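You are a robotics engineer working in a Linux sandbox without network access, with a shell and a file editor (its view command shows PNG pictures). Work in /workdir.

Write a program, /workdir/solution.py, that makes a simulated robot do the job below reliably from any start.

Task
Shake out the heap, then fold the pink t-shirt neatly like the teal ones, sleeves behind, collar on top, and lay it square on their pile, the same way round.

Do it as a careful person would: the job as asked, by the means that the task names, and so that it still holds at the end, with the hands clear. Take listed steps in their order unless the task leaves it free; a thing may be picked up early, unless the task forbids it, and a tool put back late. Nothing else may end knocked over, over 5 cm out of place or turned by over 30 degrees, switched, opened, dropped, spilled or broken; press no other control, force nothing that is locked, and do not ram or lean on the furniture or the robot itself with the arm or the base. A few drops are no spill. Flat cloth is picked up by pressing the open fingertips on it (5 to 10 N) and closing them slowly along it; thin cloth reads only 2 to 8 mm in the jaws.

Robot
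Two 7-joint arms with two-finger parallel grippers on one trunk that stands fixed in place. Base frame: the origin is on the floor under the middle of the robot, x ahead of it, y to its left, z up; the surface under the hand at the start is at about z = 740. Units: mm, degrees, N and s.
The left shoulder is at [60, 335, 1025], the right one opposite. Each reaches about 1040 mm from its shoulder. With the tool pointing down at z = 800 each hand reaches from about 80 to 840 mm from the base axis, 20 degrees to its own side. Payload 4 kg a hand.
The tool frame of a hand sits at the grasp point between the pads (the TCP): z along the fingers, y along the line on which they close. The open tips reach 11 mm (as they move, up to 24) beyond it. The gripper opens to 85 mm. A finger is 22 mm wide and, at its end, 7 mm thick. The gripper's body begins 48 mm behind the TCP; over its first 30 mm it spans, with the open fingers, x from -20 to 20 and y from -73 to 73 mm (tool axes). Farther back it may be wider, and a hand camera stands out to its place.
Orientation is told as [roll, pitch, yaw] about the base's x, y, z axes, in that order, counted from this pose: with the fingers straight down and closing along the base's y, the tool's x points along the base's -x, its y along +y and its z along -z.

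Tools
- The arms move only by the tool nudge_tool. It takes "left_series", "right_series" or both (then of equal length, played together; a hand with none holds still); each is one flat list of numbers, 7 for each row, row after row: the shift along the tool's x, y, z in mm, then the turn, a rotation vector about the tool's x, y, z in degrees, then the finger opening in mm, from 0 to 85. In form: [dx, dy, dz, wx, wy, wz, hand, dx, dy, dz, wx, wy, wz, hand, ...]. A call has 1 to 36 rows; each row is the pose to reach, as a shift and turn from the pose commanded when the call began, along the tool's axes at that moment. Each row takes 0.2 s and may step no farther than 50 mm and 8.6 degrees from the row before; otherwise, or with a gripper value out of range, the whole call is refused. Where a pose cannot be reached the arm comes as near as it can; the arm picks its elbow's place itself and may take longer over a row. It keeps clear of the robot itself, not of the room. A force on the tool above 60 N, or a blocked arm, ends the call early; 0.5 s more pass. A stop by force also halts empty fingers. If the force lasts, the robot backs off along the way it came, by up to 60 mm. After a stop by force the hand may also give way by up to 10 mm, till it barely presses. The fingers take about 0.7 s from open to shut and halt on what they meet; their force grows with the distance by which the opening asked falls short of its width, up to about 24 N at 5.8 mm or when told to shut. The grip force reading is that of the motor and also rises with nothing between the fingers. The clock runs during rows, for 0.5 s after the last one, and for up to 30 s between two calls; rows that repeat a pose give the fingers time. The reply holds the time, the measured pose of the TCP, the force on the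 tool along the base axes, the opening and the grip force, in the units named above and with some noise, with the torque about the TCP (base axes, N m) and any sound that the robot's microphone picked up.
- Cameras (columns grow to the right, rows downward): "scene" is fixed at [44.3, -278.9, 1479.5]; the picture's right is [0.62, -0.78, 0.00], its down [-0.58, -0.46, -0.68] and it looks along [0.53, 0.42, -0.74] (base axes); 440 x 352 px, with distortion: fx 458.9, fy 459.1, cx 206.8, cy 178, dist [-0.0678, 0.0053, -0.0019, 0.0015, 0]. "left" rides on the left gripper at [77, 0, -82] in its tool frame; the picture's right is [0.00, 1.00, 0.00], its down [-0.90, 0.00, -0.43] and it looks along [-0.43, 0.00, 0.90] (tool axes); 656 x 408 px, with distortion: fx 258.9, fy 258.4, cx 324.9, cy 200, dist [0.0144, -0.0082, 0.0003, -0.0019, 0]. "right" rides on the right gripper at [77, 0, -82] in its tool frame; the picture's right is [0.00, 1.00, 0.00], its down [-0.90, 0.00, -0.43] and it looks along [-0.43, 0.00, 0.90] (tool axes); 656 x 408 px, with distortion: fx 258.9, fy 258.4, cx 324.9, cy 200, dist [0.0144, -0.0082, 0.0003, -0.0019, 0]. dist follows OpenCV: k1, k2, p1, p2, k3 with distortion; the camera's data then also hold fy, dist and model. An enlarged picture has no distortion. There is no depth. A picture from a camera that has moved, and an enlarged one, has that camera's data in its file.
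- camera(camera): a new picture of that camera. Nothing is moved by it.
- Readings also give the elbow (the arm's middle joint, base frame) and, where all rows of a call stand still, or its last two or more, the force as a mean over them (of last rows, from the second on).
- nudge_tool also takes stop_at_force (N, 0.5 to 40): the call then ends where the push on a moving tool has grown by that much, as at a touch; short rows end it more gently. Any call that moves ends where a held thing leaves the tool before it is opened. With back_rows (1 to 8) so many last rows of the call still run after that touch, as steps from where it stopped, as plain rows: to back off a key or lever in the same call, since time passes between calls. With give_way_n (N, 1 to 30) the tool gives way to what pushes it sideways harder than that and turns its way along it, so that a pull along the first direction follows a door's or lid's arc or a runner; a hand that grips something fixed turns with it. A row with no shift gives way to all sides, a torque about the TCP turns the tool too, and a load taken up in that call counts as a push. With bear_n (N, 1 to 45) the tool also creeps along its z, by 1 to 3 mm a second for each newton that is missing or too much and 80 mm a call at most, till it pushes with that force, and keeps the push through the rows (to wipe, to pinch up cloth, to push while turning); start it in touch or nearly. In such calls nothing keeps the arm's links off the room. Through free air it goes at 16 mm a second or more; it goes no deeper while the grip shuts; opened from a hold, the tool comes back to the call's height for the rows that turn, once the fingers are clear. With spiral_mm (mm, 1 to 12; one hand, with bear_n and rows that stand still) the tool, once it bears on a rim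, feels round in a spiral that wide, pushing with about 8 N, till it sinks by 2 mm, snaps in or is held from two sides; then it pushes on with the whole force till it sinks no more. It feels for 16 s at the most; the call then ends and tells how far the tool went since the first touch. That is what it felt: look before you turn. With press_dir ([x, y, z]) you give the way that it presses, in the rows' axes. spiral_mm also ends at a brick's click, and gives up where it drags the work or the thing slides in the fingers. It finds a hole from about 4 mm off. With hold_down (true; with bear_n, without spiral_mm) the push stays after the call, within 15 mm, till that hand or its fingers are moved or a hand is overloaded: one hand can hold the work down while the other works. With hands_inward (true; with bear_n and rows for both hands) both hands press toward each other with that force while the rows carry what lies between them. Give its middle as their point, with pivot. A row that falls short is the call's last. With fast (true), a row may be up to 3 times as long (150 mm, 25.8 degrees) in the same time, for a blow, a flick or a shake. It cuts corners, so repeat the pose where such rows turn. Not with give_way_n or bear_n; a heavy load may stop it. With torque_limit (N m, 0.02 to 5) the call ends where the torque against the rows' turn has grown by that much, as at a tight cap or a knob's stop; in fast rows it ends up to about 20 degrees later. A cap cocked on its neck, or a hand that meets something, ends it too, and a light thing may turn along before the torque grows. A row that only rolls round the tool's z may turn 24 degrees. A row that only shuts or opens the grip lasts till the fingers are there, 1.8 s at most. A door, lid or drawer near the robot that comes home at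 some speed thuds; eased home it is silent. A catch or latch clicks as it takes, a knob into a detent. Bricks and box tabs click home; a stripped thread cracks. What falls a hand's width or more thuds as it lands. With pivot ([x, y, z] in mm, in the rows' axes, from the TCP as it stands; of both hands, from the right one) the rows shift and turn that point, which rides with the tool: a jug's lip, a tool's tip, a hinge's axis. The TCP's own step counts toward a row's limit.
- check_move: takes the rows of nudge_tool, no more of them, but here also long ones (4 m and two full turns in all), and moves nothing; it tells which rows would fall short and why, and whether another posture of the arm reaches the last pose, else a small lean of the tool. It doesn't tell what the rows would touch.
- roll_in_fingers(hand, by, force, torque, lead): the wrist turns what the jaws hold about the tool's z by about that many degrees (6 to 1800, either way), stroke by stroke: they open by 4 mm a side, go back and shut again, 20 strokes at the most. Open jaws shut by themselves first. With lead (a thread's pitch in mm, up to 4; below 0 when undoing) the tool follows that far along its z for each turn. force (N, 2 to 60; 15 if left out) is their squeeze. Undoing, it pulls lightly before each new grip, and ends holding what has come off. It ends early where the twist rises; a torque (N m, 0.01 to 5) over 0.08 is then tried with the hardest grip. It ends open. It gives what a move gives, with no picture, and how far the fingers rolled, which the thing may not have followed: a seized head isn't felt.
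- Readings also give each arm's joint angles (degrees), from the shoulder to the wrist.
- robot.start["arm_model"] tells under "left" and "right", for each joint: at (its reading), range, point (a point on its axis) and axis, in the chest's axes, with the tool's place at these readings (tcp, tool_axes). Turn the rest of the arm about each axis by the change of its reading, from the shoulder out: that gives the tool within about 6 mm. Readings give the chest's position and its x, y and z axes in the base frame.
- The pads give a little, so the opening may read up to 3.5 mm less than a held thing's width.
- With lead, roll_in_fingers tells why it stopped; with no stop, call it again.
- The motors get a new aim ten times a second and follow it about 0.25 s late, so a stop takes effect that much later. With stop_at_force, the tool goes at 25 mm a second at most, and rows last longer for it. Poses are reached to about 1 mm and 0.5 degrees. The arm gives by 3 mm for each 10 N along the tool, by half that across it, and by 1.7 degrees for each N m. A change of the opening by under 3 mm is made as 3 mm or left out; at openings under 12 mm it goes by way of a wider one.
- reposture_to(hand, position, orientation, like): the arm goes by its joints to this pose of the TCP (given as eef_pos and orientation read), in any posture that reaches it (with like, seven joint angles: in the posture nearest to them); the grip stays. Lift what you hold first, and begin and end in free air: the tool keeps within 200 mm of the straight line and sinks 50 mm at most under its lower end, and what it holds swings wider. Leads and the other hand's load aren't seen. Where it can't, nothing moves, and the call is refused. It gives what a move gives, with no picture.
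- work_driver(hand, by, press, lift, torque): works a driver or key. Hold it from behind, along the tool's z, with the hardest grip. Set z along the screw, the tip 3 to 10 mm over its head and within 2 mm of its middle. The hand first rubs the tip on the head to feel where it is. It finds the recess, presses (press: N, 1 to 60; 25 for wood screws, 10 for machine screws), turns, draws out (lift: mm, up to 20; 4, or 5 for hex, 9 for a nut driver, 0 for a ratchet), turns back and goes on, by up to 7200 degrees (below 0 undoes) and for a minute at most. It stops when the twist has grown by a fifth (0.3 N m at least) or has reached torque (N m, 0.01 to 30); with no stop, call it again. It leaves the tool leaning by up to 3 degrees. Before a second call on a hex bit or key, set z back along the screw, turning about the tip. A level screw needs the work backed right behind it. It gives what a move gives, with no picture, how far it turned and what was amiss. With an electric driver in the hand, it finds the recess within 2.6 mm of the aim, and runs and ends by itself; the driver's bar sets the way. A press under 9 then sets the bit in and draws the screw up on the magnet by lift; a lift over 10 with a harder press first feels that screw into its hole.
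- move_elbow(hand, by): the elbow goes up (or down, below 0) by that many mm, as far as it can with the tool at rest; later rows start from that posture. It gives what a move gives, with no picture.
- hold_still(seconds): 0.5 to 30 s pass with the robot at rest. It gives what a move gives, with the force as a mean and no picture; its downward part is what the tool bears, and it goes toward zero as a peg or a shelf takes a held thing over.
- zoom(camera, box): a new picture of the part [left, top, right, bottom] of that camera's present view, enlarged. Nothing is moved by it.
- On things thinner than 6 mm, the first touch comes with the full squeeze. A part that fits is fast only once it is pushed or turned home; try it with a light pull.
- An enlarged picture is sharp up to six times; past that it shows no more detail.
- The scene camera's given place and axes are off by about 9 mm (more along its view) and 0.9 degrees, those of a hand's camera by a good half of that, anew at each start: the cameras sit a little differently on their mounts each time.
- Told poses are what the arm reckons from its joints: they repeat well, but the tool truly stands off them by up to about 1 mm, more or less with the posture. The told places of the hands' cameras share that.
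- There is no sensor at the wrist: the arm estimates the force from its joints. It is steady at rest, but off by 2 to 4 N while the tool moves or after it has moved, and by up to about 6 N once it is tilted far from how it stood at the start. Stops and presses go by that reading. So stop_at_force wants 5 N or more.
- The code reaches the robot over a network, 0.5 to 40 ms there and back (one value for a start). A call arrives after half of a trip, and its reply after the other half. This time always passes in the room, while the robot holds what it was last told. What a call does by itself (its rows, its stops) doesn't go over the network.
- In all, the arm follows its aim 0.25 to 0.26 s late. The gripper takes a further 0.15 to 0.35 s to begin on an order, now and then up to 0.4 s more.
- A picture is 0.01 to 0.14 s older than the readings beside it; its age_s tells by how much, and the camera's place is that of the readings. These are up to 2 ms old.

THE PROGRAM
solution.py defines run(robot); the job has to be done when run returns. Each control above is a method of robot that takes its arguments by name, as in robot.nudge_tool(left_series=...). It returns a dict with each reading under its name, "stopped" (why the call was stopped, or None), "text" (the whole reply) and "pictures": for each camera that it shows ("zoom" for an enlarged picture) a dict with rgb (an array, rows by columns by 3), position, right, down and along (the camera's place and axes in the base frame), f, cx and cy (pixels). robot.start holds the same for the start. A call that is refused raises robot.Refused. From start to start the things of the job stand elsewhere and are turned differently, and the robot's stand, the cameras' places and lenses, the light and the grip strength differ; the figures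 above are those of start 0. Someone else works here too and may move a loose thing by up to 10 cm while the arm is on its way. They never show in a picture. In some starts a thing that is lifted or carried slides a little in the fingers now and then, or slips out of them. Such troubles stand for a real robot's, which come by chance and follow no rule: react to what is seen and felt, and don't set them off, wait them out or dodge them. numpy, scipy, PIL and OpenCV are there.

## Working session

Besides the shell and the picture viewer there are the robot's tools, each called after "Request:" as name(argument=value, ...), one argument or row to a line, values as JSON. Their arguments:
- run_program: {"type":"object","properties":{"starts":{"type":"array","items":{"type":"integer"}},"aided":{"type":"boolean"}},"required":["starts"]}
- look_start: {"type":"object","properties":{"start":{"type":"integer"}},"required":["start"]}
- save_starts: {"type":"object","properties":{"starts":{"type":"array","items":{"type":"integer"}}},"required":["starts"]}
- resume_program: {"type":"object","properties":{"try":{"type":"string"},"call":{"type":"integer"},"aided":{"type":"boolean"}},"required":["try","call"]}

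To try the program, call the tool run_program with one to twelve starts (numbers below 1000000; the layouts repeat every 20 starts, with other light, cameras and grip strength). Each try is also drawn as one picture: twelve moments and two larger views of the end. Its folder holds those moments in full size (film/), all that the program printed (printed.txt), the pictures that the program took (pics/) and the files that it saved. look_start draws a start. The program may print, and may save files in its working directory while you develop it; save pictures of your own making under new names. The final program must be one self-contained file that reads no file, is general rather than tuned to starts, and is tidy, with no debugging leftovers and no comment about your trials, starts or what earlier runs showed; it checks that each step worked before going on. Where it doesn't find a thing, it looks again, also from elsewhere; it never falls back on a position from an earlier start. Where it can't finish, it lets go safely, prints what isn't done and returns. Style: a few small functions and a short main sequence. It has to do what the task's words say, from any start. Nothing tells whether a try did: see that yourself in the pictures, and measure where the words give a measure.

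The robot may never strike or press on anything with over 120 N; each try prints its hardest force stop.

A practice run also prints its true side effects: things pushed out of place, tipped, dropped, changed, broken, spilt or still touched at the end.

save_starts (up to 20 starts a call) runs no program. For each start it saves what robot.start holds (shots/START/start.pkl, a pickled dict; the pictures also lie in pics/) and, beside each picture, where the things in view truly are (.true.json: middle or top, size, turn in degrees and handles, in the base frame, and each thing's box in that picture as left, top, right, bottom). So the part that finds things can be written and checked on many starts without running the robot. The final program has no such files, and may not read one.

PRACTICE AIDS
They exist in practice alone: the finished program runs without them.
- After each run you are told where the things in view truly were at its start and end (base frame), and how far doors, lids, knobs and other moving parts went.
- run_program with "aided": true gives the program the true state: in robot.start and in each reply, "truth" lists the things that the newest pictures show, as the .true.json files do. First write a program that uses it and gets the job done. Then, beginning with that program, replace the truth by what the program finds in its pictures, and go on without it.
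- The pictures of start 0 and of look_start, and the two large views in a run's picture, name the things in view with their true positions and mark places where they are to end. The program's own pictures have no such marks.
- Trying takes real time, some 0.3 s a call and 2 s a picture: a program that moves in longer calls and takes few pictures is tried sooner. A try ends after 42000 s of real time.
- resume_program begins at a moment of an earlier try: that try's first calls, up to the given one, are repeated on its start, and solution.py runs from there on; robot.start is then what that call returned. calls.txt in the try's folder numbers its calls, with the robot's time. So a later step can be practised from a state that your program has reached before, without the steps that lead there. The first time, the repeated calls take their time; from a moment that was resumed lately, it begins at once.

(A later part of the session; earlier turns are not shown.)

View /workdir/view/a.png

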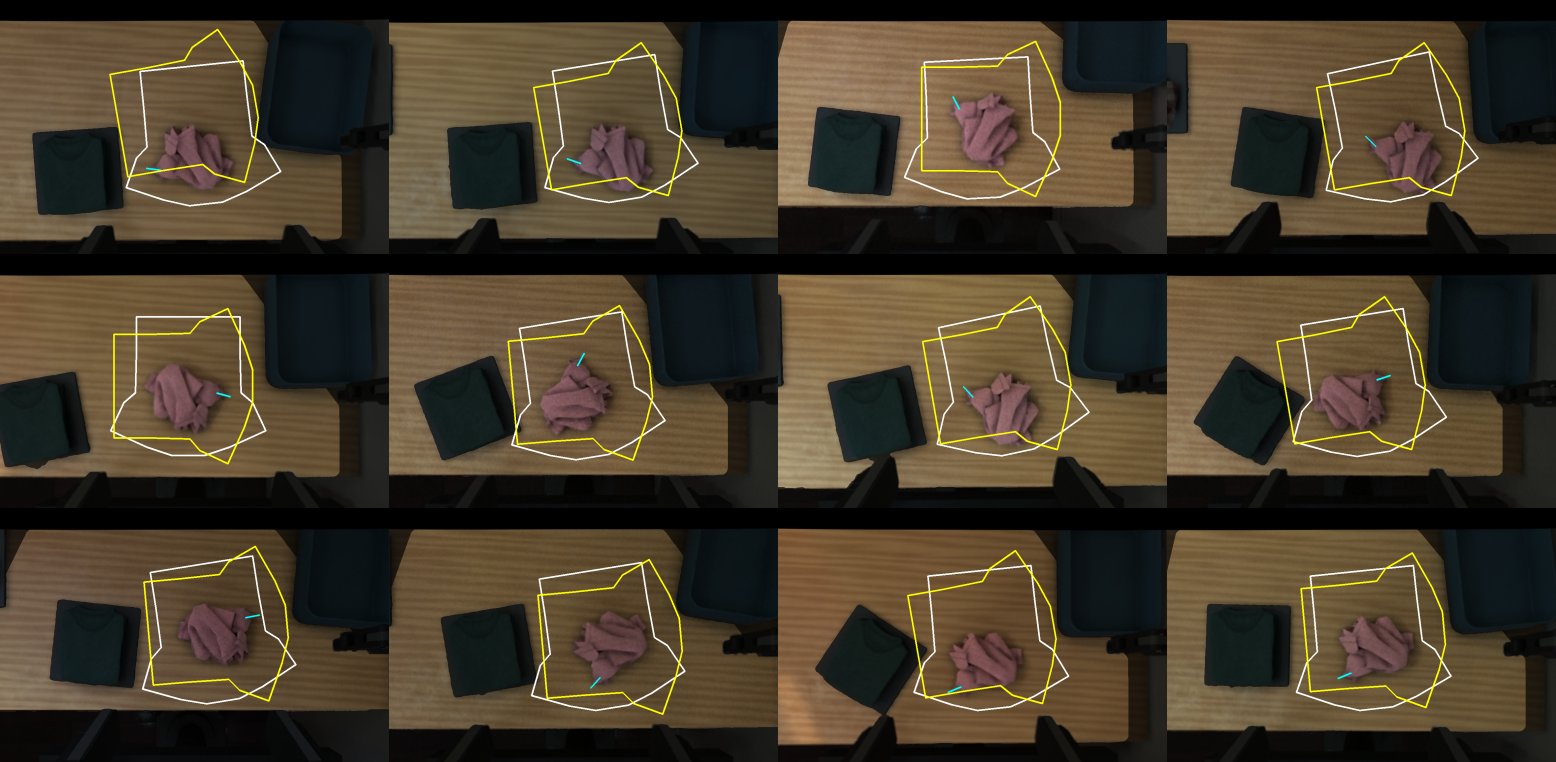

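```bash
cd /workdir; ls; ls src dev runs; wc -l src/*; cat src/a_arms.py src/b_see.py
```

```text
__pycache__
dev
pics
runs
shots
solution.py
src
start0
view
dev:
act.py
base.py
cam.py
k2.py
k3.py
kin.py
lay.py
layouts.py
lg.sh
looks.py
m.py
mk.sh
mont.py
o.py
off.py
see.py
t1.py
vis.py

runs:
002_start0
003_start0
004_start0
004_start1
004_start4
005_start0
005_start1
005_start10
005_start11
005_start2
005_start3
005_start4
005_start5
005_start6
005_start7
005_start8
005_start9
006_start12
006_start3
007_start0
007_start1
007_start4
007_start5
008_start4
009_start4
010_start4
011_start4
012_start4
013_start4
014_start0
014_start1
014_start11
014_start12
014_start15
014_start18
014_start2
014_start3
014_start5
014_start7
014_start8
014_start9

src:
a_arms.py
b_see.py
c_shape.py
d_hands.py
e_main.py
z_debug.py
  195 src/a_arms.py
  172 src/b_see.py
   44 src/c_shape.py
  169 src/d_hands.py
   39 src/e_main.py
   76 src/z_debug.py
  695 total
"""Shakes out the pink t-shirt, folds it like the teal ones and lays it on their pile."""
import itertools

import cv2
import numpy as np
from numpy.linalg import norm
from scipy import ndimage
from scipy.spatial.transform import Rotation as Rot

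HANDS = ("left", "right")
SIDE = {"left": 1, "right": -1}
OTHER = {"left": "right", "right": "left"}
POSE = ("x", "y", "z", "yaw", "pitch", "roll", "grip")
DOWN = np.diag([-1.0, 1.0, -1.0])
UPPER_ARM, FOREARM, WRIST = 421.0, 314.0, 310.0
TABLE = 740.0


class Setback(Exception):
    """A step did not go as planned."""


# ---------------------------------------------------------------- geometry

def unit(v):
    return np.asarray(v, float) / max(norm(v), 1e-9)


def heading(v):
    return np.degrees(np.arctan2(v[1], v[0]))


def towards(angle):
    return np.stack([np.cos(np.radians(angle)), np.sin(np.radians(angle))], -1)


def left_of(v):
    return v[..., ::-1] * [-1, 1]


def wrapped(angle):
    return (angle + 180) % 360 - 180


def at(p, z, **more):
    return dict(x=p[0], y=p[1], z=z, **more)


def rot(yaw=0.0, pitch=0.0, roll=0.0):
    return Rot.from_euler("xyz", [roll, pitch, yaw], degrees=True).as_matrix() @ DOWN


def angle_between(a, b):
    return np.degrees(np.arccos(np.clip((np.trace(a.T @ b) - 1) / 2, -1, 1)))


# ---------------------------------------------------------------- arms

def from_shoulder(hand, p):
    return np.asarray(p[:3], float) - [60, 335 * SIDE[hand], 1025]


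def in_reach(d, axes):
    w = d - WRIST * axes[:, 2]
    n = norm(w)
    elbow = np.arccos(np.clip((n * n + FOREARM ** 2 - UPPER_ARM ** 2) / (2 * n * FOREARM), -1, 1))
    return n < 708 and np.degrees(np.arccos(w @ axes[:, 2] / n) - elbow) < 98


def attitude(hand, pose):
    """The tool's axes for a pose, tipped away from the shoulder as far as reach demands."""
    d, axes = from_shoulder(hand, pose), rot(*pose[3:6])
    if in_reach(d, axes):
        return axes
    hinge, low, high = unit([d[1], -d[0], 0]), 0.0, 80.0
    for _ in range(9):
        mid = (low + high) / 2
        low, high = (low, mid) if in_reach(d, Rot.from_rotvec(hinge * mid, degrees=True).as_matrix() @ axes) else (mid, high)
    return Rot.from_rotvec(hinge * high, degrees=True).as_matrix() @ axes


def ball_joint(rotation):
    a, b, c = rotation.as_euler("ZYZ", degrees=True).tolist()
    return (a, b, c) if abs(a) < 100 else (wrapped(a + 180), -b, wrapped(c + 180))


def elbow_up(hand, position, axes):
    """Joint angles that reach a pose with the elbow straight above the line from shoulder to wrist."""
    mirror = np.diag([1.0, SIDE[hand], 1.0])
    axes = mirror @ axes @ mirror
    w = mirror @ from_shoulder(hand, position) - WRIST * axes[:, 2]
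    n = np.clip(norm(w), 250, 725)
    rise = np.arccos((n * n + UPPER_ARM ** 2 - FOREARM ** 2) / (2 * n * UPPER_ARM))
    bend = np.arccos((n * n - UPPER_ARM ** 2 - FOREARM ** 2) / (2 * FOREARM * UPPER_ARM))
    swing, slope = np.arctan2(w[1], w[0]), np.arccos(unit(w)[2]) - rise
    wrist = Rot.from_euler("ZY", [swing, slope + bend]).inv() * Rot.from_matrix(axes @ np.diag([-1, -1, 1]))
    return [*np.degrees([-swing, slope, 0, bend]).tolist(), *ball_joint(wrist)]


class Arms:
    """Moves the hands through absolute poses, each made of the parts named in POSE."""

    def __init__(self, robot):
        self.robot, self.read = robot, robot.start
        self.pose, self.axes = {}, {}
        for h in HANDS:
            width = self.read[h + "_gripper_width"]
            self.pose[h] = np.array([0, 0, 0, 160 * SIDE[h], 0, 0, 0.0 if width < 15 else min(85.0, width)])
            self.sync(h)

    def measured(self, h):
        return np.array(self.read[h + "_eef_pos"], float), rot(*self.read[h + "_orientation"][::-1])

    def sync(self, h):
        roll, pitch, yaw = self.read[h + "_orientation"]
        self.pose[h][:3], self.axes[h] = self.measured(h)
        self.pose[h][3:6] = self.pose[h][3] + wrapped(yaw - self.pose[h][3]), pitch, roll

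    def holds(self, h):
        return self.pose[h][6] == 0 and self.read[h + "_gripper_width"] > 1.0

    def place(self, h, **key):
        """Brings an empty hand to a pose in free air, with its elbow up."""
        pose = np.array([key.get(k, v) for k, v in zip(POSE, self.pose[h])], float)
        axes = attitude(h, pose)
        angles = Rot.from_matrix(axes @ DOWN).as_euler("xyz", degrees=True)
        try:
            self.read = self.robot.reposture_to(hand=h, position=pose[:3].tolist(), orientation=angles.tolist(),
                                                like=elbow_up(h, pose, axes))
        except self.robot.Refused as why:
            raise Setback(why)
        self.pose[h][3] = pose[3]
        self.sync(h)
        if norm(self.pose[h][:3] - pose[:3]) > 15:
            raise Setback(self.read["stopped"] or "the hand did not arrive")
        self.pose[h], self.axes[h] = np.append(pose[:6], self.pose[h][6]), axes

    def route(self, keys, step):
        hands = [h for h in HANDS if any(h in key for key in keys)]
        rows = [{h: (self.pose[h], self.axes[h]) for h in hands}]
        for key in keys:
            first = {h: rows[-1][h][0] for h in hands}
            last = {h: np.array([key.get(h, {}).get(k, v) for k, v in zip(POSE, first[h])], float) for h in hands}
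            fewest = int(np.ceil(max(1, *[norm((last[h] - first[h])[:3]) / step for h in hands])))
            for n in range(fewest, fewest + 60):
                part = [{h: first[h] + (last[h] - first[h]) * (i + 1) / n for h in hands} for i in range(n)]
                part = [{h: (p, attitude(h, p)) for h, p in row.items()} for row in part]
                turns = [angle_between(a[h][1], b[h][1]) for a, b in zip(rows[-1:] + part, part) for h in hands]
                if max(turns) < (24 if step > 50 else 8.4):
                    break
            rows += part
        return rows[1:]

    def series(self, h, rows):
        origin, axes = self.pose[h][:3], self.axes[h]
        return [float(v) for p, r in (row[h] for row in rows) for v in (
            *axes.T @ (p[:3] - origin), *Rot.from_matrix(axes.T @ r).as_rotvec(degrees=True), np.clip(p[6], 0, 85))]

    def go(self, *keys, step=45.0, **options):
        """Runs through keys ({hand: {part of POSE: value}}); a step over 50 mm a row makes a fast move."""
        rows = self.route(keys, step)
        for part in (rows[i:i + 36] for i in range(0, len(rows), 36)):
            try:
                self.read = self.robot.nudge_tool(**{h + "_series": self.series(h, part) for h in part[0]},
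                                                  **options, **({"fast": True} if step > 50 else {}))
            except self.robot.Refused as why:
                raise Setback(why)
            trouble = self.read["stopped"]
            for h, (pose, axes) in part[-1].items():
                self.pose[h], self.axes[h] = pose.copy(), axes
                position, true_axes = self.measured(h)
                if norm(position - pose[:3]) > 15 or angle_between(true_axes, axes) > 5:
                    trouble = trouble or "the %s hand did not arrive" % h
            if trouble or "out of reach" in self.read["text"]:
                for h in part[0]:
                    self.sync(h)
            if trouble and "stop_at_force" in options:
                return
            if trouble:
                raise Setback(trouble)


def park(arms, hands=HANDS):
    """Takes empty hands to their own sides, the nearer one first, since the other arm may pass over it."""
    middle = (arms.pose["left"][1] + arms.pose["right"][1]) / 2
    hands = sorted(hands, key=lambda h: arms.pose[h][0])
    for h in hands:
        x, y, z = arms.pose[h][:3]
        if z < 1000:
            y = SIDE[h] * max(SIDE[h] * y, min(SIDE[h] * middle + 190, 280))
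            arms.go({h: dict(z=max(z, 900))}, {h: at((x, y), 960)}, step=120)
    for h in hands:
        spot = at((470, 430 if h == "left" else -290), 1040, yaw=180 * SIDE[h], pitch=0, roll=0)
        if norm(arms.pose[h][:6] - list(spot.values())) > 1:
            arms.place(h, **spot)


# ---------------------------------------------------------------- seeing

CORNER = np.array([980.0, 680.0])
GRID = np.stack(np.meshgrid(np.arange(CORNER[0], 150, -1), np.arange(CORNER[1], -600, -1), indexing="ij"), -1).astype(np.float32)
OVERVIEW = np.array([560.0, 0.0])


def project(pic, xy, z):
    d = np.concatenate([xy, np.full_like(xy[..., :1], z)], -1) - np.float32(pic["position"])
    x, y, depth = (d @ np.float32(pic[k]) for k in ("right", "down", "along"))
    x, y = x / np.maximum(depth, 1), y / np.maximum(depth, 1)
    k1, k2, p1, p2, _ = pic.get("dist", np.zeros(5))
    r = np.minimum(x * x + y * y, 3)
    s = 1 + k1 * r + k2 * r * r
    u = pic["f"] * (x * s + 2 * p1 * x * y + p2 * (r + 2 * x * x)) + pic["cx"]
    v = pic.get("fy", pic["f"]) * (y * s + p1 * (r + 2 * y * y) + 2 * p2 * x * y) + pic["cy"]
    return np.float32(u), np.float32(v)


def from_above(pic, z):
    """The picture laid on the level z, at 1 mm a pixel, with GRID as its places."""
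    return cv2.remap(pic["rgb"], *project(pic, GRID, z), cv2.INTER_LINEAR)


def sample(image, xy):
    xy = np.asarray(xy)
    values = ndimage.map_coordinates(image, (CORNER - xy.reshape(-1, 2)).T, order=1, mode="nearest", output=np.float32)
    return values.reshape(xy.shape[:-1])


def window(image, centre, half):
    i, j = np.round(CORNER - centre).astype(int)
    return image[max(i - half, 0):i + half + 1, max(j - half, 0):j + half + 1]


def blurred(image, sigma):
    return cv2.GaussianBlur(image.astype(np.float32), (0, 0), sigma)


def opened(mask, size):
    disc = cv2.getStructuringElement(cv2.MORPH_ELLIPSE, (size, size))
    return cv2.morphologyEx(mask.astype(np.uint8), cv2.MORPH_OPEN, disc) > 0


def largest(mask):
    n, labels, stats, _ = cv2.connectedComponentsWithStats(mask.astype(np.uint8))
    return labels == 1 + np.argmax(stats[1:, 4]) if n > 1 else mask


def depth_in(mask):
    """For each place, how far it lies inside the mask; below zero outside."""
    inside, outside = (cv2.distanceTransform(m.astype(np.uint8), cv2.DIST_L2, 5) for m in (mask, ~mask))
    return np.minimum(inside, 999) - np.minimum(outside, 999)


def outline_of(mask):
    contour = max(cv2.findContours(mask.astype(np.uint8), cv2.RETR_EXTERNAL, cv2.CHAIN_APPROX_NONE)[0], key=len)
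    return CORNER - contour[:, 0, ::-1]


def colours(rgb, wood_tone=None):
    """Masks of the colours that matter, judged against the tone of the table's wood, and that tone."""
    c = np.log(blurred(rgb, 1.2) + 3)
    tone = np.stack([c[..., 0] - c[..., 1], c[..., 2] - c[..., 1], c[..., 1]], -1)
    if wood_tone is None:
        wood_tone = np.median(tone[(tone[..., 0] > 0.1) & (tone[..., 1] < -0.15) & (rgb.max(-1) > 40)], 0)
    red, blue, light = np.moveaxis(tone - wood_tone, -1, 0)
    return dict(wood=(abs(red) < 0.17) & (abs(blue + 0.04) < 0.23) & (light > -1.1),
                pink=(red > -0.03) & (blue > 0.22) & (light > -1.6),
                purple=(red > -0.2) & (blue > 0.72) & (light > -2.2),
                green=(red < -0.3) & (blue < 0.2) & (light > -1.5),
                teal=(red < -0.52) & (abs(blue - 0.33) < 0.15) & (light > -0.6)), wood_tone


def displacement(first, second, centre, half, reach, z):
    """How much farther the second picture sees the things round `centre` than the first does."""
    a, b = (cv2.cvtColor(from_above(p, z), cv2.COLOR_RGB2GRAY) for p in (first, second))
    match = cv2.matchTemplate(window(b, centre, half + reach), window(a, centre, half), cv2.TM_CCOEFF_NORMED)
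    return reach - np.array(np.unravel_index(match.argmax(), match.shape))


def image_plane(pic):
    return np.array([pic["right"], pic["down"]]).T


class Cloth:
    """The pink shirt as seen from above."""

    def __init__(self, rgb, mask, motif):
        self.mask, self.motif = mask, motif
        self.area, self.centre = mask.sum(), GRID[mask].mean(0, dtype=float)
        self.light = np.log(rgb.mean(-1, dtype=np.float32) + 3)
        self.depth = depth_in(mask)
        self.outline = outline_of(mask)


class Eye:
    """The left hand's camera, and what it has learnt about the free room on the table."""

    def __init__(self, arms):
        self.arms, self.error = arms, np.zeros(2)
        self.taken = np.zeros(GRID.shape[:2], bool)
        self.room = self.table = None

    def hover(self, spot, yaw=180):
        park(self.arms, HANDS if self.arms.pose["left"][2] < 1000 else ["right"])
        camera = np.clip(spot - [80, 0], [360, -160], [560, 480])
        self.arms.place("left", **at(camera + 41 * towards(yaw), 1245, yaw=yaw, pitch=22, roll=0))
        self.arms.go({"left": dict(grip=85)})

    def picture(self, box=None):
        robot = self.arms.robot
        pic = robot.zoom(camera="left", box=box)["pictures"]["zoom"] if box else robot.camera(camera="left")["pictures"]["left"]
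        return {**pic, "position": pic["position"] + image_plane(pic) @ self.error}

    def calibrate(self):
        """Finds the shift of the camera on its mount that makes two views, a quarter turn apart, agree."""
        views = []
        for yaw in (90, 180):
            self.hover(OVERVIEW - [40, 0], yaw)
            views.append(self.picture([160, 20, 490, 300]))
        seen = displacement(*views, np.array(views[0]["position"][:2]), 130, 28, TABLE)
        if abs(seen).max() < 28:
            self.error = np.linalg.solve((image_plane(views[0]) - image_plane(views[1]))[:2], seen)

    def survey(self, spot, z):
        """A wide picture, its colours and the wood's tone; it also renews the map of free room."""
        self.hover(spot)
        wide = self.picture()
        rgb = from_above(wide, z)
        masks, tone = colours(rgb)
        wood = opened(masks["wood"], 9)
        hull = cv2.convexHull(cv2.findNonZero(opened(wood, 41).astype(np.uint8)))
        self.table = cv2.fillConvexPoly(np.zeros(wood.shape, np.uint8), hull, 1) > 0
        shirt = self.shirt_in(masks)
        hidden = (depth_in(shirt) > -10) | (rgb.max(-1) == 0)
        self.taken = np.where(hidden, self.taken, opened(~wood, 15))
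        away_from_sides = cv2.erode(self.table.astype(np.uint8), np.ones((1, 121))) > 0
        self.room = depth_in(~self.taken & (away_from_sides | (rgb.max(-1) == 0)))
        return wide, masks, tone

    def shirt_in(self, masks):
        pink = largest(opened((masks["pink"] | masks["purple"]) & self.table, 5))
        leaf = opened(masks["green"], 5) & (depth_in(pink) > -15)
        return ndimage.binary_fill_holes(pink | leaf)

    def closer(self, wide, tone, mask, z):
        """An enlarged view from above of what the mask covers, and its colours."""
        u, v = project(wide, outline_of(mask), z)
        box = np.clip([u.min() - 14, v.min() - 14, u.max() + 14, v.max() + 14], 0, [655, 407] * 2)
        rgb = from_above(self.picture([int(b) for b in box]), z)
        return rgb, colours(rgb, tone)[0]

    def shirt(self, spot=OVERVIEW, z=TABLE + 5):
        """Finds the pink shirt, from above the given spot first and from elsewhere if need be."""
        spots = [spot, OVERVIEW, OVERVIEW + [-120, 330], OVERVIEW + [-120, -160], OVERVIEW + [80, 200]]
        for attempt in range(8):
            wide, masks, tone = self.survey(spots[0], z)
            mask = self.shirt_in(masks)
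            if mask.sum() < 9000:
                spots = spots[1:] or [OVERVIEW]
                continue
            centre = GRID[mask].mean(0, dtype=float)
            if norm(centre - spots[0]) > 170 and attempt < 7:
                spots.insert(0, centre)
                continue
            rgb, masks = self.closer(wide, tone, mask, z)
            mask = self.shirt_in(masks)
            return Cloth(rgb, mask, opened(masks["purple"], 7) & mask)
        raise Setback("the pink shirt is not in sight")
```

```bash
cd /workdir; cat src/c_shape.py src/d_hands.py src/e_main.py src/z_debug.py; cat dev/mk.sh dev/off.py dev/looks.py dev/m.py
```

```text
# ---------------------------------------------------------------- reading the shirt's shape

def tips_of(cloth):
    """The corners of the outline, as (place, outward direction, bluntness)."""
    cover = blurred(cloth.mask, 16)
    blunt = sample(cover, cloth.outline)
    corners = (blunt == ndimage.minimum_filter1d(blunt, 51, mode="wrap")) & (blunt < 0.45)
    tips = []
    for p, b in zip(cloth.outline[corners], blunt[corners]):
        around = GRID[cloth.mask & (norm(GRID - p, axis=-1) < 40)]
        tips.append((p, unit(p - around.mean(0)), b))
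    return tips


def choose_tips(cloth, last):
    """The one or two corners to take next, given where the hands last let go of the shirt."""
    tips = tips_of(cloth)

    def best(score):
        return max(tips, key=lambda t: score(t[0]) - 200 * t[2])

    if not last:
        return [best(lambda p: norm(p - cloth.centre))]
    held = [best(lambda p: -norm(p - q)) for q in last]
    if len(last) == 1:
        far = best(lambda p: norm(p - last[0]))
        return [far, held[0]] if norm(far[0] - held[0][0]) > 440 else [far]
    across = unit(left_of(last[0] - last[1]))
    deep = best(lambda p: abs((p - last[0]) @ across))
    mate = min(held, key=lambda t: norm(t[0] - deep[0]) + 1000 * (norm(t[0] - deep[0]) < 230))
    return [deep, mate] if norm(mate[0] - deep[0]) >= 230 and abs((deep[0] - last[0]) @ across) > 150 else [deep]


def grips_for(cloth, tips):
    """Scoop grips for one corner, or for two with the jaws square to the line between them."""
    if len(tips) == 1:
        p, outward, _ = tips[0]
        return {"right" if p[1] < 250 else "left": (p - 27 * outward, outward)}
    tips = sorted(tips, key=lambda t: -t[0][1])
    across = unit(left_of(tips[0][0] - tips[1][0]))
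    across *= np.sign((tips[0][0] - cloth.centre) @ across) or 1
    return {h: (p - 17 * outward - 17 * across, across) for h, (p, outward, _) in zip(HANDS, tips)}


# ---------------------------------------------------------------- taking hold and letting go

def finger_length(opening):
    return np.interp(opening, (0, 30, 50, 70, 85), (23.7, 23.3, 20.9, 16, 11))


def crowding(room, place, axes, opening):
    """How far the parts of a hand that stands on the table would reach into the table or into things on it."""
    parts = np.array([(x, side * (opening / 2 + y), z) for side in (-1, 1) for x, y, z in (
        (0, 9, 22), (12, 26, -8), (-12, 26, -8), (20, 32, -45), (-20, 32, -45), (102, 0, -62))]) @ axes.T
    parts += [*place, TABLE] - axes[:, 2] * finger_length(opening)
    inside = np.maximum(6 - sample(room, parts[:, :2]), 0)
    return inside[parts[:, 2] < TABLE + 88].sum() + 20 * np.maximum(TABLE + 35 - parts[5::6, 2], 0).sum()


def level_grip(eye, hand, inner, outward, opening):
    """Yaw and pitch that close the jaws along `outward` with both tips level, as nearly as reach and room allow."""
    best, least = (heading(from_shoulder(hand, [*inner, 0])) + 180 * SIDE[hand], 0), np.inf
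    for swing, pitch, flip in itertools.product(range(-90, 91, 10), range(-42, 43, 6), (0, 180)):
        yaw = SIDE[hand] * ((SIDE[hand] * (heading(outward) + swing + 90 + flip)) % 360)
        cost = abs(swing) + abs(pitch) / 2 + max(abs(abs(yaw) - 175) - 90, 0) * 2
        if cost < least and 50 < abs(yaw) < 290:
            axes, middle = rot(yaw, pitch), inner + towards(heading(outward) + swing) * opening / 2
            if in_reach(from_shoulder(hand, [*middle, TABLE]) * 1.008 - 24 * axes[:, 2], axes):
                cost += 3 * crowding(eye.room, middle, axes, opening)
                if cost < least:
                    best, least = (yaw, pitch), cost
    return best


def scoop_path(inner, outward, yaw, pitch, opening, level, thickness):
    """Poses in which one finger rests on the cloth at `inner` while the other sweeps the edge up against it."""
    side = np.sign(rot(yaw)[:2, 1] @ outward)
    roll = -side * np.degrees(np.arcsin(thickness / opening))
    axes = rot(yaw, pitch, roll)
    grips = opening * np.array([1, 1, 0.8, 0.6, 0.4, 0.2, 0, 0, 0])
    path = []
    for i, (lagging, grip) in enumerate(zip(grips, grips[1:])):
        resting, sweeping = (axes @ [0, k * side * lagging / 2, finger_length(lagging)] for k in (-1, 1))
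        z = level - 1.5 - sweeping[2] + 10 * abs(np.sin(np.radians(pitch))) + 0.6 * thickness * (1 - lagging / opening) ** 2
        path.append(at(inner - resting[:2], z, yaw=yaw + 0.7 * (i % 2), pitch=pitch, roll=roll, grip=grip))
    return path


def scoop(arms, eye, grips, opening=46, thickness=0.0, level=TABLE):
    """Takes hold of the cloth; grips is {hand: (place of the inner finger, outward direction[, yaw, pitch])}."""
    paths = {h: scoop_path(inner, outward, *(given or level_grip(eye, h, inner, outward, opening)), opening, level, thickness)
             for h, (inner, outward, *given) in grips.items()}
    park(arms, [h for h in HANDS if len(grips) == 2 or h not in grips])
    for h in sorted(paths, key=lambda h: -paths[h][0]["x"]):
        arms.place(h, **{**paths[h][0], "z": 930})
    arms.go({h: {**path[0], "z": level + 105} for h, path in paths.items()}, step=120)
    for h, path in paths.items():
        if level == TABLE and sample(eye.room, grips[h][0]) < 0:
            arms.go({h: path[0]}, stop_at_force=7)
            paths[h] = [{**key, "z": key["z"] + arms.pose[h][2] - path[0]["z"]} for key in path]
    arms.go({h: {**path[0], "z": path[0]["z"] + 15} for h, path in paths.items()},
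            *[dict(zip(paths, keys)) for keys in zip(*paths.values())])
    if not all(arms.holds(h) for h in grips):
        raise Setback("the jaws closed on nothing")


def let_go(arms, hands, ahead, opening=24):
    """Opens the hands and wipes them off forward, so that the edge they held falls flat."""
    start = {h: arms.pose[h].copy() for h in hands}
    arms.go(*[{h: at(start[h][:2] + s * ahead, start[h][2] + z, grip=opening) for h in hands}
              for s, z in ((1, 1), (2, 2), (4, 4), (20, 12), (34, 45), (34, 90))])


def span(arms):
    """Middle, turn and length of the line from the right hand to the left."""
    left, right = (arms.pose[h][:2] for h in HANDS)
    return (left + right) / 2, wrapped(heading(left - right) - 90), norm(left - right)


def abreast(arms, middle, z, turn, width, **more):
    """Both hands side by side, facing along `turn`; they turn with the line between them."""
    change = turn - span(arms)[1]
    return {h: at(middle + SIDE[h] * left_of(towards(turn)) * width / 2, z,
                  yaw=SIDE[h] * np.clip(SIDE[h] * (arms.pose[h][3] + change), 35, 290), **more) for h in HANDS}


def roomiest(eye, shape, xs, ys, turns, liking):
    """Origin and turn at which the points of shape (ahead, left, room wanted) lack the least room."""
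    x, y, turn = (v.reshape(-1, 1) for v in np.meshgrid(xs, ys, turns))
    ahead, left, wanted = np.transpose(shape)
    origin, d = np.stack([x, y], -1), towards(turn)
    lack = np.maximum(wanted - sample(eye.room, origin + ahead[:, None] * d + left[:, None] * left_of(d)), 0)
    best = np.argmin((lack ** 2).sum(1) + liking(x, y, turn)[:, 0])
    return origin[best, 0].astype(float), float(turn[best, 0])


def mirrored(points):
    return [(ahead, side * left, *rest) for ahead, left, *rest in points for side in (-1, 1)]


# ---------------------------------------------------------------- shaking out

def hang_and_trail(arms, eye, hand):
    """Shakes the shirt from one hand and draws it out on the table, its lowest corner farthest."""
    strip = [(0, 0, 70)] + mirrored([(s, 70, 25) for s in range(100, 560, 70)])
    end, turn = roomiest(eye, strip, range(320, 420, 20), range(-300, 60, 20), range(0, 50, 5),
                         lambda x, y, t: (x - 320) * 3 + (t - 30) ** 2 / 2 + abs(y + 180))
    d, top = towards(turn), np.array([560, end[1] + 140])
    arms.go({hand: dict(z=900)}, {hand: at(top, 1320, yaw=180 * SIDE[hand], pitch=0, roll=0)},
            *[{hand: at(top - s * d, 1320 - s)} for s in (70, 0, 70, 0)], {hand: at(end + 540 * d, 1295)}, step=120)
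    arms.go({hand: at(end + 290 * d, 1080)}, {hand: at(end + 50 * d, 810)}, {hand: at(end, 776)}, step=100)
    let_go(arms, [hand], -d)
    return [end], end + 250 * d


def shake_between_hands(arms, middle, height):
    """Lifts the shirt with both hands, pulls it taut between them and shakes it; gives the hands' distance."""
    start, turn, width = span(arms)
    arms.go(abreast(arms, start, 880, turn, width * 0.97), abreast(arms, (start + middle) / 2, 1060, turn / 2, width * 0.95),
            abreast(arms, middle, height, 0, width * 0.95, pitch=0, roll=0), step=100)
    arms.go(abreast(arms, middle, height, 0, 540), stop_at_force=5)
    if not all(arms.holds(h) for h in HANDS):
        raise Setback("the shirt slipped from a hand")
    width = span(arms)[2] - 14
    arms.go(*[abreast(arms, middle + [s, 0], height - s, 0, width) for s in (0, 45, -20, 45, -20, 0)], step=140)
    return width


def spread_out(arms, eye):
    """Shakes the shirt from two hands and lays it toward the robot, its free corners farthest."""
    width = shake_between_hands(arms, np.array([520, -40]), 1200)
    shape = mirrored([(0, width / 2, 55)] + [(s, min(width / 2 + 30, 185), 25) for s in (110, 220, 330)])
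    end, turn = roomiest(eye, shape, range(330, 440, 20), range(-200, 100, 15), range(-15, 31, 5),
                         lambda x, y, t: (x - 330) * 3 + t ** 2 / 2 + abs(y + 40))
    d = towards(turn)
    arms.go(abreast(arms, end + 400 * d, 1190, turn, width), step=100)
    arms.go(*[abreast(arms, end + s * d, z, turn, width) for s, z in ((220, 1040), (50, 820), (0, 776))], step=110)
    let_go(arms, HANDS, -d)
    return [end + SIDE[h] * left_of(d) * width / 2 for h in HANDS], end + 170 * d


def lay_by_hem(arms, eye, sideways):
    """Shakes the shirt from its hem and lays it flat: collar toward the robot, or sideways to change hands."""
    width = shake_between_hands(arms, np.array([480, -30]), 1210)
    shape = mirrored([(0, 157, 75), (-110, 157, 45), (-230, 160, 15), (-260, 195, 15), (-345, 235, 32), (-395, 125, 30), (-420, 50, 30)])
    if sideways:
        hem, turn = roomiest(eye, shape, range(500, 600, 20), range(-200, 260, 15), range(80, 101, 5),
                             lambda x, y, t: abs(x - 520) + (t - 90) ** 2 * 4 + abs(y - 150))
    else:
        hem, turn = roomiest(eye, shape, range(720, 770, 10), range(-160, 140, 10), range(-18, 25, 3),
                             lambda x, y, t: (x - 735) ** 2 / 3 + t ** 2 + y ** 2 / 40)
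    d = towards(turn)
    end = hem - 28 * d
    path = LAYS[VARIANT[0]]
    arms.go(abreast(arms, end - path[0][0] * d, path[0][1], turn, width), step=100)
    arms.go(*[abreast(arms, end - s * d, z, turn, width) for s, z in path[1:-1]], abreast(arms, end, 774, turn, width - 8), step=path[-1])
    let_go(arms, HANDS, d)
    return [end + SIDE[h] * left_of(d) * width / 2 for h in HANDS], hem - 200 * d


def put_down(arms, eye):
    """After a setback: lays down whatever is still held, and parks the hands."""
    holding = [h for h in HANDS if arms.holds(h)]
    if len(holding) == 1 and arms.pose[holding[0]][2] > 900:
        park(arms, [OTHER[holding[0]]])
        return hang_and_trail(arms, eye, holding[0])
    if holding:
        arms.go({h: dict(z=min(arms.pose[h][2], 860)) for h in holding})
    let_go(arms, HANDS, np.zeros(2), 40)
    park(arms)
    return [], OVERVIEW


LAYS = [[(450, 1175), (300, 1110), (140, 960), (25, 800), 70],
        [(450, 1175), (40, 810), 148],
        [(450, 1175), (300, 1110), (140, 960), (25, 800), 148]]
VARIANT = [0]


def run(robot):
    arms = Arms(robot)
    eye = Eye(arms)
    park(arms, ["right"])
    eye.calibrate()
    last, spot, lays = [], OVERVIEW, 0
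    VARIANT[0] = int(robot.truth["centre"][0]) % 3
    for cycle in range(10):
        try:
            cloth = eye.shirt(spot)
            if lays == 2 or cycle == 9:
                break
            t = robot.truth
            H, h, N = (np.array(p[:2]) for p in (*t["own_corners"][:2], t["neck"]))
            if norm(H - h) > 275 and sample(cloth.depth, np.array([H, h, (H + h) / 2])).max() < 22 and t["lies_open"] > 0.5:
                e = unit(H - h); n = left_of(e) * np.sign(left_of(e) @ (H - cloth.centre))
                sideways = H[1] < h[1] - 70
                left, right = (h, H) if sideways else (H, h)
                e = unit(left - right)
                scoop(arms, eye, {"left": (left - 28 * n - 14 * e, n), "right": (right - 28 * n + 14 * e, n)})
                print("HEM sideways", sideways, "variant", VARIANT)
                last, spot = lay_by_hem(arms, eye, sideways)
                lays += not sideways
                VARIANT[0] = (VARIANT[0] + 1) % 3
                continue
            grips = grips_for(cloth, choose_tips(cloth, last))
            scoop(arms, eye, grips, 42 if len(grips) == 1 else 50)
            last, spot = hang_and_trail(arms, eye, *grips) if len(grips) == 1 else spread_out(arms, eye)
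        except Setback as why:
            print("SETBACK", why)
            last, spot = put_down(arms, eye)


import time, pickle
LOG = open("log.txt", "w")
def print(*a):
    LOG.write(" ".join(str(np.round(x).astype(int).tolist()) if isinstance(x, np.ndarray) else "%.2f" % x if isinstance(x, (float, np.floating)) else str(x) for x in a) + "\n"); LOG.flush()
ints = lambda v: [int(round(x)) for x in v]


class Spy:
    def __init__(self, robot):
        self.r, self.start, self.Refused, self.clock, self.n = robot, robot.start, robot.Refused, robot.start["clock"], 0
        self.truth, self.pics, self.things = None, {}, {}
        self.note(robot.start)

    def note(self, r):
        for t in r.get("truth", []):
            self.things[t["name"] + (str(int(t["centre"][2] > 770)) if "teal" in t["name"] else "")] = t
            if t["name"].startswith("pink"): self.truth = t

    def __getattr__(self, name):
        def call(**k):
            t0 = time.time(); self.n += 1
            try:
                r = getattr(self.r, name)(**k)
            except self.Refused as e:
                print("  #%d" % self.n, name, "REFUSED", str(e)[:200]); self.n -= 1; raise
            self.note(r)
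            if name in ("camera", "zoom"): self.pics[name] = list(r["pictures"].values())[0]
            hs = [h for h in HANDS if h + "_series" in k or k.get("hand") == h]
            odd = [l[:170] for l in r["text"].split("\n") if "reach" in l or "sound" in l or "hear" in l]
            if hs:
                print("  #%d" % self.n, name[:3], "t%.0f+%.1f" % (r["clock"], r["clock"] - self.clock), "real%.0f" % (time.time() - t0), ("STOP " + r["stopped"][:110]) if r["stopped"] else "", *odd,
                      *["%s%s w%.1f F%s e%d q7=%d" % (h[0], ints(r[h + "_eef_pos"]), r[h + "_gripper_width"], ints(r[h + "_ft_force"]), r[h + "_elbow"][1], r[h + "_joint angles"][6]) for h in hs])
            self.clock = r["clock"]
            return r
        return call


NLOOK = [0]
_shirt = Eye.shirt
def shirt(self, spot=OVERVIEW, z=TABLE + 5):
    c = _shirt(self, spot, z); spy = self.arms.robot; NLOOK[0] += 1; t = spy.truth
    pickle.dump(dict(wide=spy.pics["camera"], zoom=spy.pics["zoom"], error=self.error, truth=t, things=spy.things, z=z), open("look%d.pkl" % NLOOK[0], "wb"))
    fix = lambda p: {**p, "position": p["position"] + image_plane(p) @ self.error}
    im, zm = from_above(fix(spy.pics["camera"]), z), from_above(fix(spy.pics["zoom"]), z)
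    im = np.where(zm.min(-1, keepdims=True) > 12, zm, im)
    im = np.clip(im * (160 / np.median(im[c.mask].max(-1))), 0, 255).astype(np.uint8)
    if t and spy.start.get("truth"):
        for k, p in enumerate(t["own_corners"] + [t["neck"]]):
            cv2.putText(im, "HhSsN"[k], (int(CORNER[1] - p[1]) - 7, int(CORNER[0] - p[0]) + 7), 0, 0.8, (255, 255, 0), 2)
        cv2.putText(im, "%.2f" % t["lies_open"], (400, 160), 0, 1.0, (255, 255, 0), 2)
        print("LOOK", NLOOK[0], "area", c.area // 1000, "motif", c.motif.sum(), "open", t["lies_open"], [ints(p) for p in t["own_corners"] + [t["neck"]]])
    else:
        print("LOOK", NLOOK[0], "area", c.area // 1000, "motif", c.motif.sum())
    SHOWN[:] = [im]; show([])
    return c
Eye.shirt = shirt
SHOWN = []
def show(marks):
    im = SHOWN[0]
    for p, n in marks:
        a, b = (tuple(int(v) for v in (CORNER - q)[::-1]) for q in (p, p + 46 * n))
        cv2.line(im, a, b, (0, 255, 255), 3); cv2.circle(im, a, 5, (0, 255, 255), -1)
    cv2.imwrite("look%d.png" % NLOOK[0], im[100:760, 220:1100, ::-1])
_scoop = scoop
def scoop(arms, eye, grips, *a, **k):
    if SHOWN: show([g[:2] for g in grips.values()])
    print("SCOOP", *[x for h, g in grips.items() for x in (h, g[0], int(heading(g[1])))])
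    return _scoop(arms, eye, grips, *a, **k)
_run = run
def run(robot):
    try:
        _run(Spy(robot))
    except Exception:
        import traceback; print(traceback.format_exc())
cd /workdir; cat src/[a-z]_*.py > solution.py; python3 -m py_compile solution.py
import sys,os,pickle,glob,re,json,time
for f in sorted(glob.glob('/workdir/src/[a-y]_*.py')): exec(compile(open(f).read(),f,'exec'))
os.chdir('/workdir')
def runs(n): return sorted(glob.glob(f'/workdir/runs/{n}_*'),key=lambda d:int(re.findall(r'start(\d+)',d)[0]))
def num(d): return int(re.findall(r'start(\d+)',d)[0])
def px(p): return (int(round(CORNER[1]-p[1])),int(round(CORNER[0]-p[0])))
def sheet(ims,cols,out='/workdir/view/a.png'):
    H=max(i.shape[0] for i in ims);W=max(i.shape[1] for i in ims)
    ims=[np.pad(i,((0,H-i.shape[0]),(0,W-i.shape[1]),(0,0))) for i in ims]
    while len(ims)%cols: ims.append(np.zeros_like(ims[0]))
    cv2.imwrite(out,np.vstack([np.hstack(ims[r:r+cols]) for r in range(0,len(ims),cols)])[...,::-1])
class FakeEye(Eye):
    def __init__(s,wide,zoom,error=np.zeros(2)):
        Eye.__init__(s,None); s.w,s.z,s.error=wide,zoom,error
    def hover(s,*a): pass
    def picture(s,box=None):
        p=s.z if box else s.w; return {**p,'position':p['position']+image_plane(p)@s.error}
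import sys,glob,cv2,numpy as np,re
run=sys.argv[1]; sc=float(sys.argv[2]); sel=sys.argv[3].split(','); per=int(sys.argv[4]) if len(sys.argv)>4 else 2
only=sys.argv[5].split(',') if len(sys.argv)>5 else None
rows=[]
for d in sorted(glob.glob(f'runs/{run}_*'),key=lambda d:int(re.findall(r'start(\d+)',d)[0])):
    s=re.findall(r'start(\d+)',d)[0]
    if only and s not in only: continue
    r=[]
    for k in sel:
        fs=sorted(glob.glob(f'{d}/look*.png'),key=lambda f:int(re.findall(r'look(\d+)',f)[0]))
        f=(fs[int(k)] if -int(k)<=len(fs) else '') if k.startswith('-') else f'{d}/look{k}.png' if k.isdigit() else f'{d}/{k}.png'
        im=cv2.imread(f) if glob.glob(f) else None
        if im is None: im=np.zeros((10,10,3),np.uint8)
        im=cv2.resize(im,None,fx=sc,fy=sc,interpolation=cv2.INTER_AREA); cv2.putText(im,f'{s}:{k}',(2,12),0,0.45,(255,255,255),1); r.append(im)
    rows.append(r)
H=max(i.shape[0] for r in rows for i in r);W=max(i.shape[1] for r in rows for i in r)
rows=[np.hstack([np.pad(i,((0,H-i.shape[0]),(0,W-i.shape[1]),(0,0))) for i in r]) for r in rows]
while len(rows)%per: rows.append(np.zeros_like(rows[0]))
cv2.imwrite('view/a.png',np.vstack([np.hstack(rows[i:i+per]) for i in range(0,len(rows),per)]))
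import sys,cv2,numpy as np
out=sys.argv[1]; cols=int(sys.argv[2]); sc=float(sys.argv[3]); fs=sys.argv[4:]
ims=[]
for f in fs:
    im=cv2.imread(f); im=cv2.resize(im,None,fx=sc,fy=sc,interpolation=cv2.INTER_AREA if sc<1 else cv2.INTER_CUBIC)
    cv2.putText(im,'/'.join(f.split('/')[1:2]+f.split('/')[-1:])[:-4],(3,13),0,0.45,(0,255,255),1); ims.append(im)
H=max(i.shape[0] for i in ims);W=max(i.shape[1] for i in ims)
ims=[np.pad(i,((0,H-i.shape[0]),(0,W-i.shape[1]),(0,0))) for i in ims]
while len(ims)%cols: ims.append(np.zeros_like(ims[0]))
cv2.imwrite(out,np.vstack([np.hstack(ims[r:r+cols]) for r in range(0,len(ims),cols)]))
```

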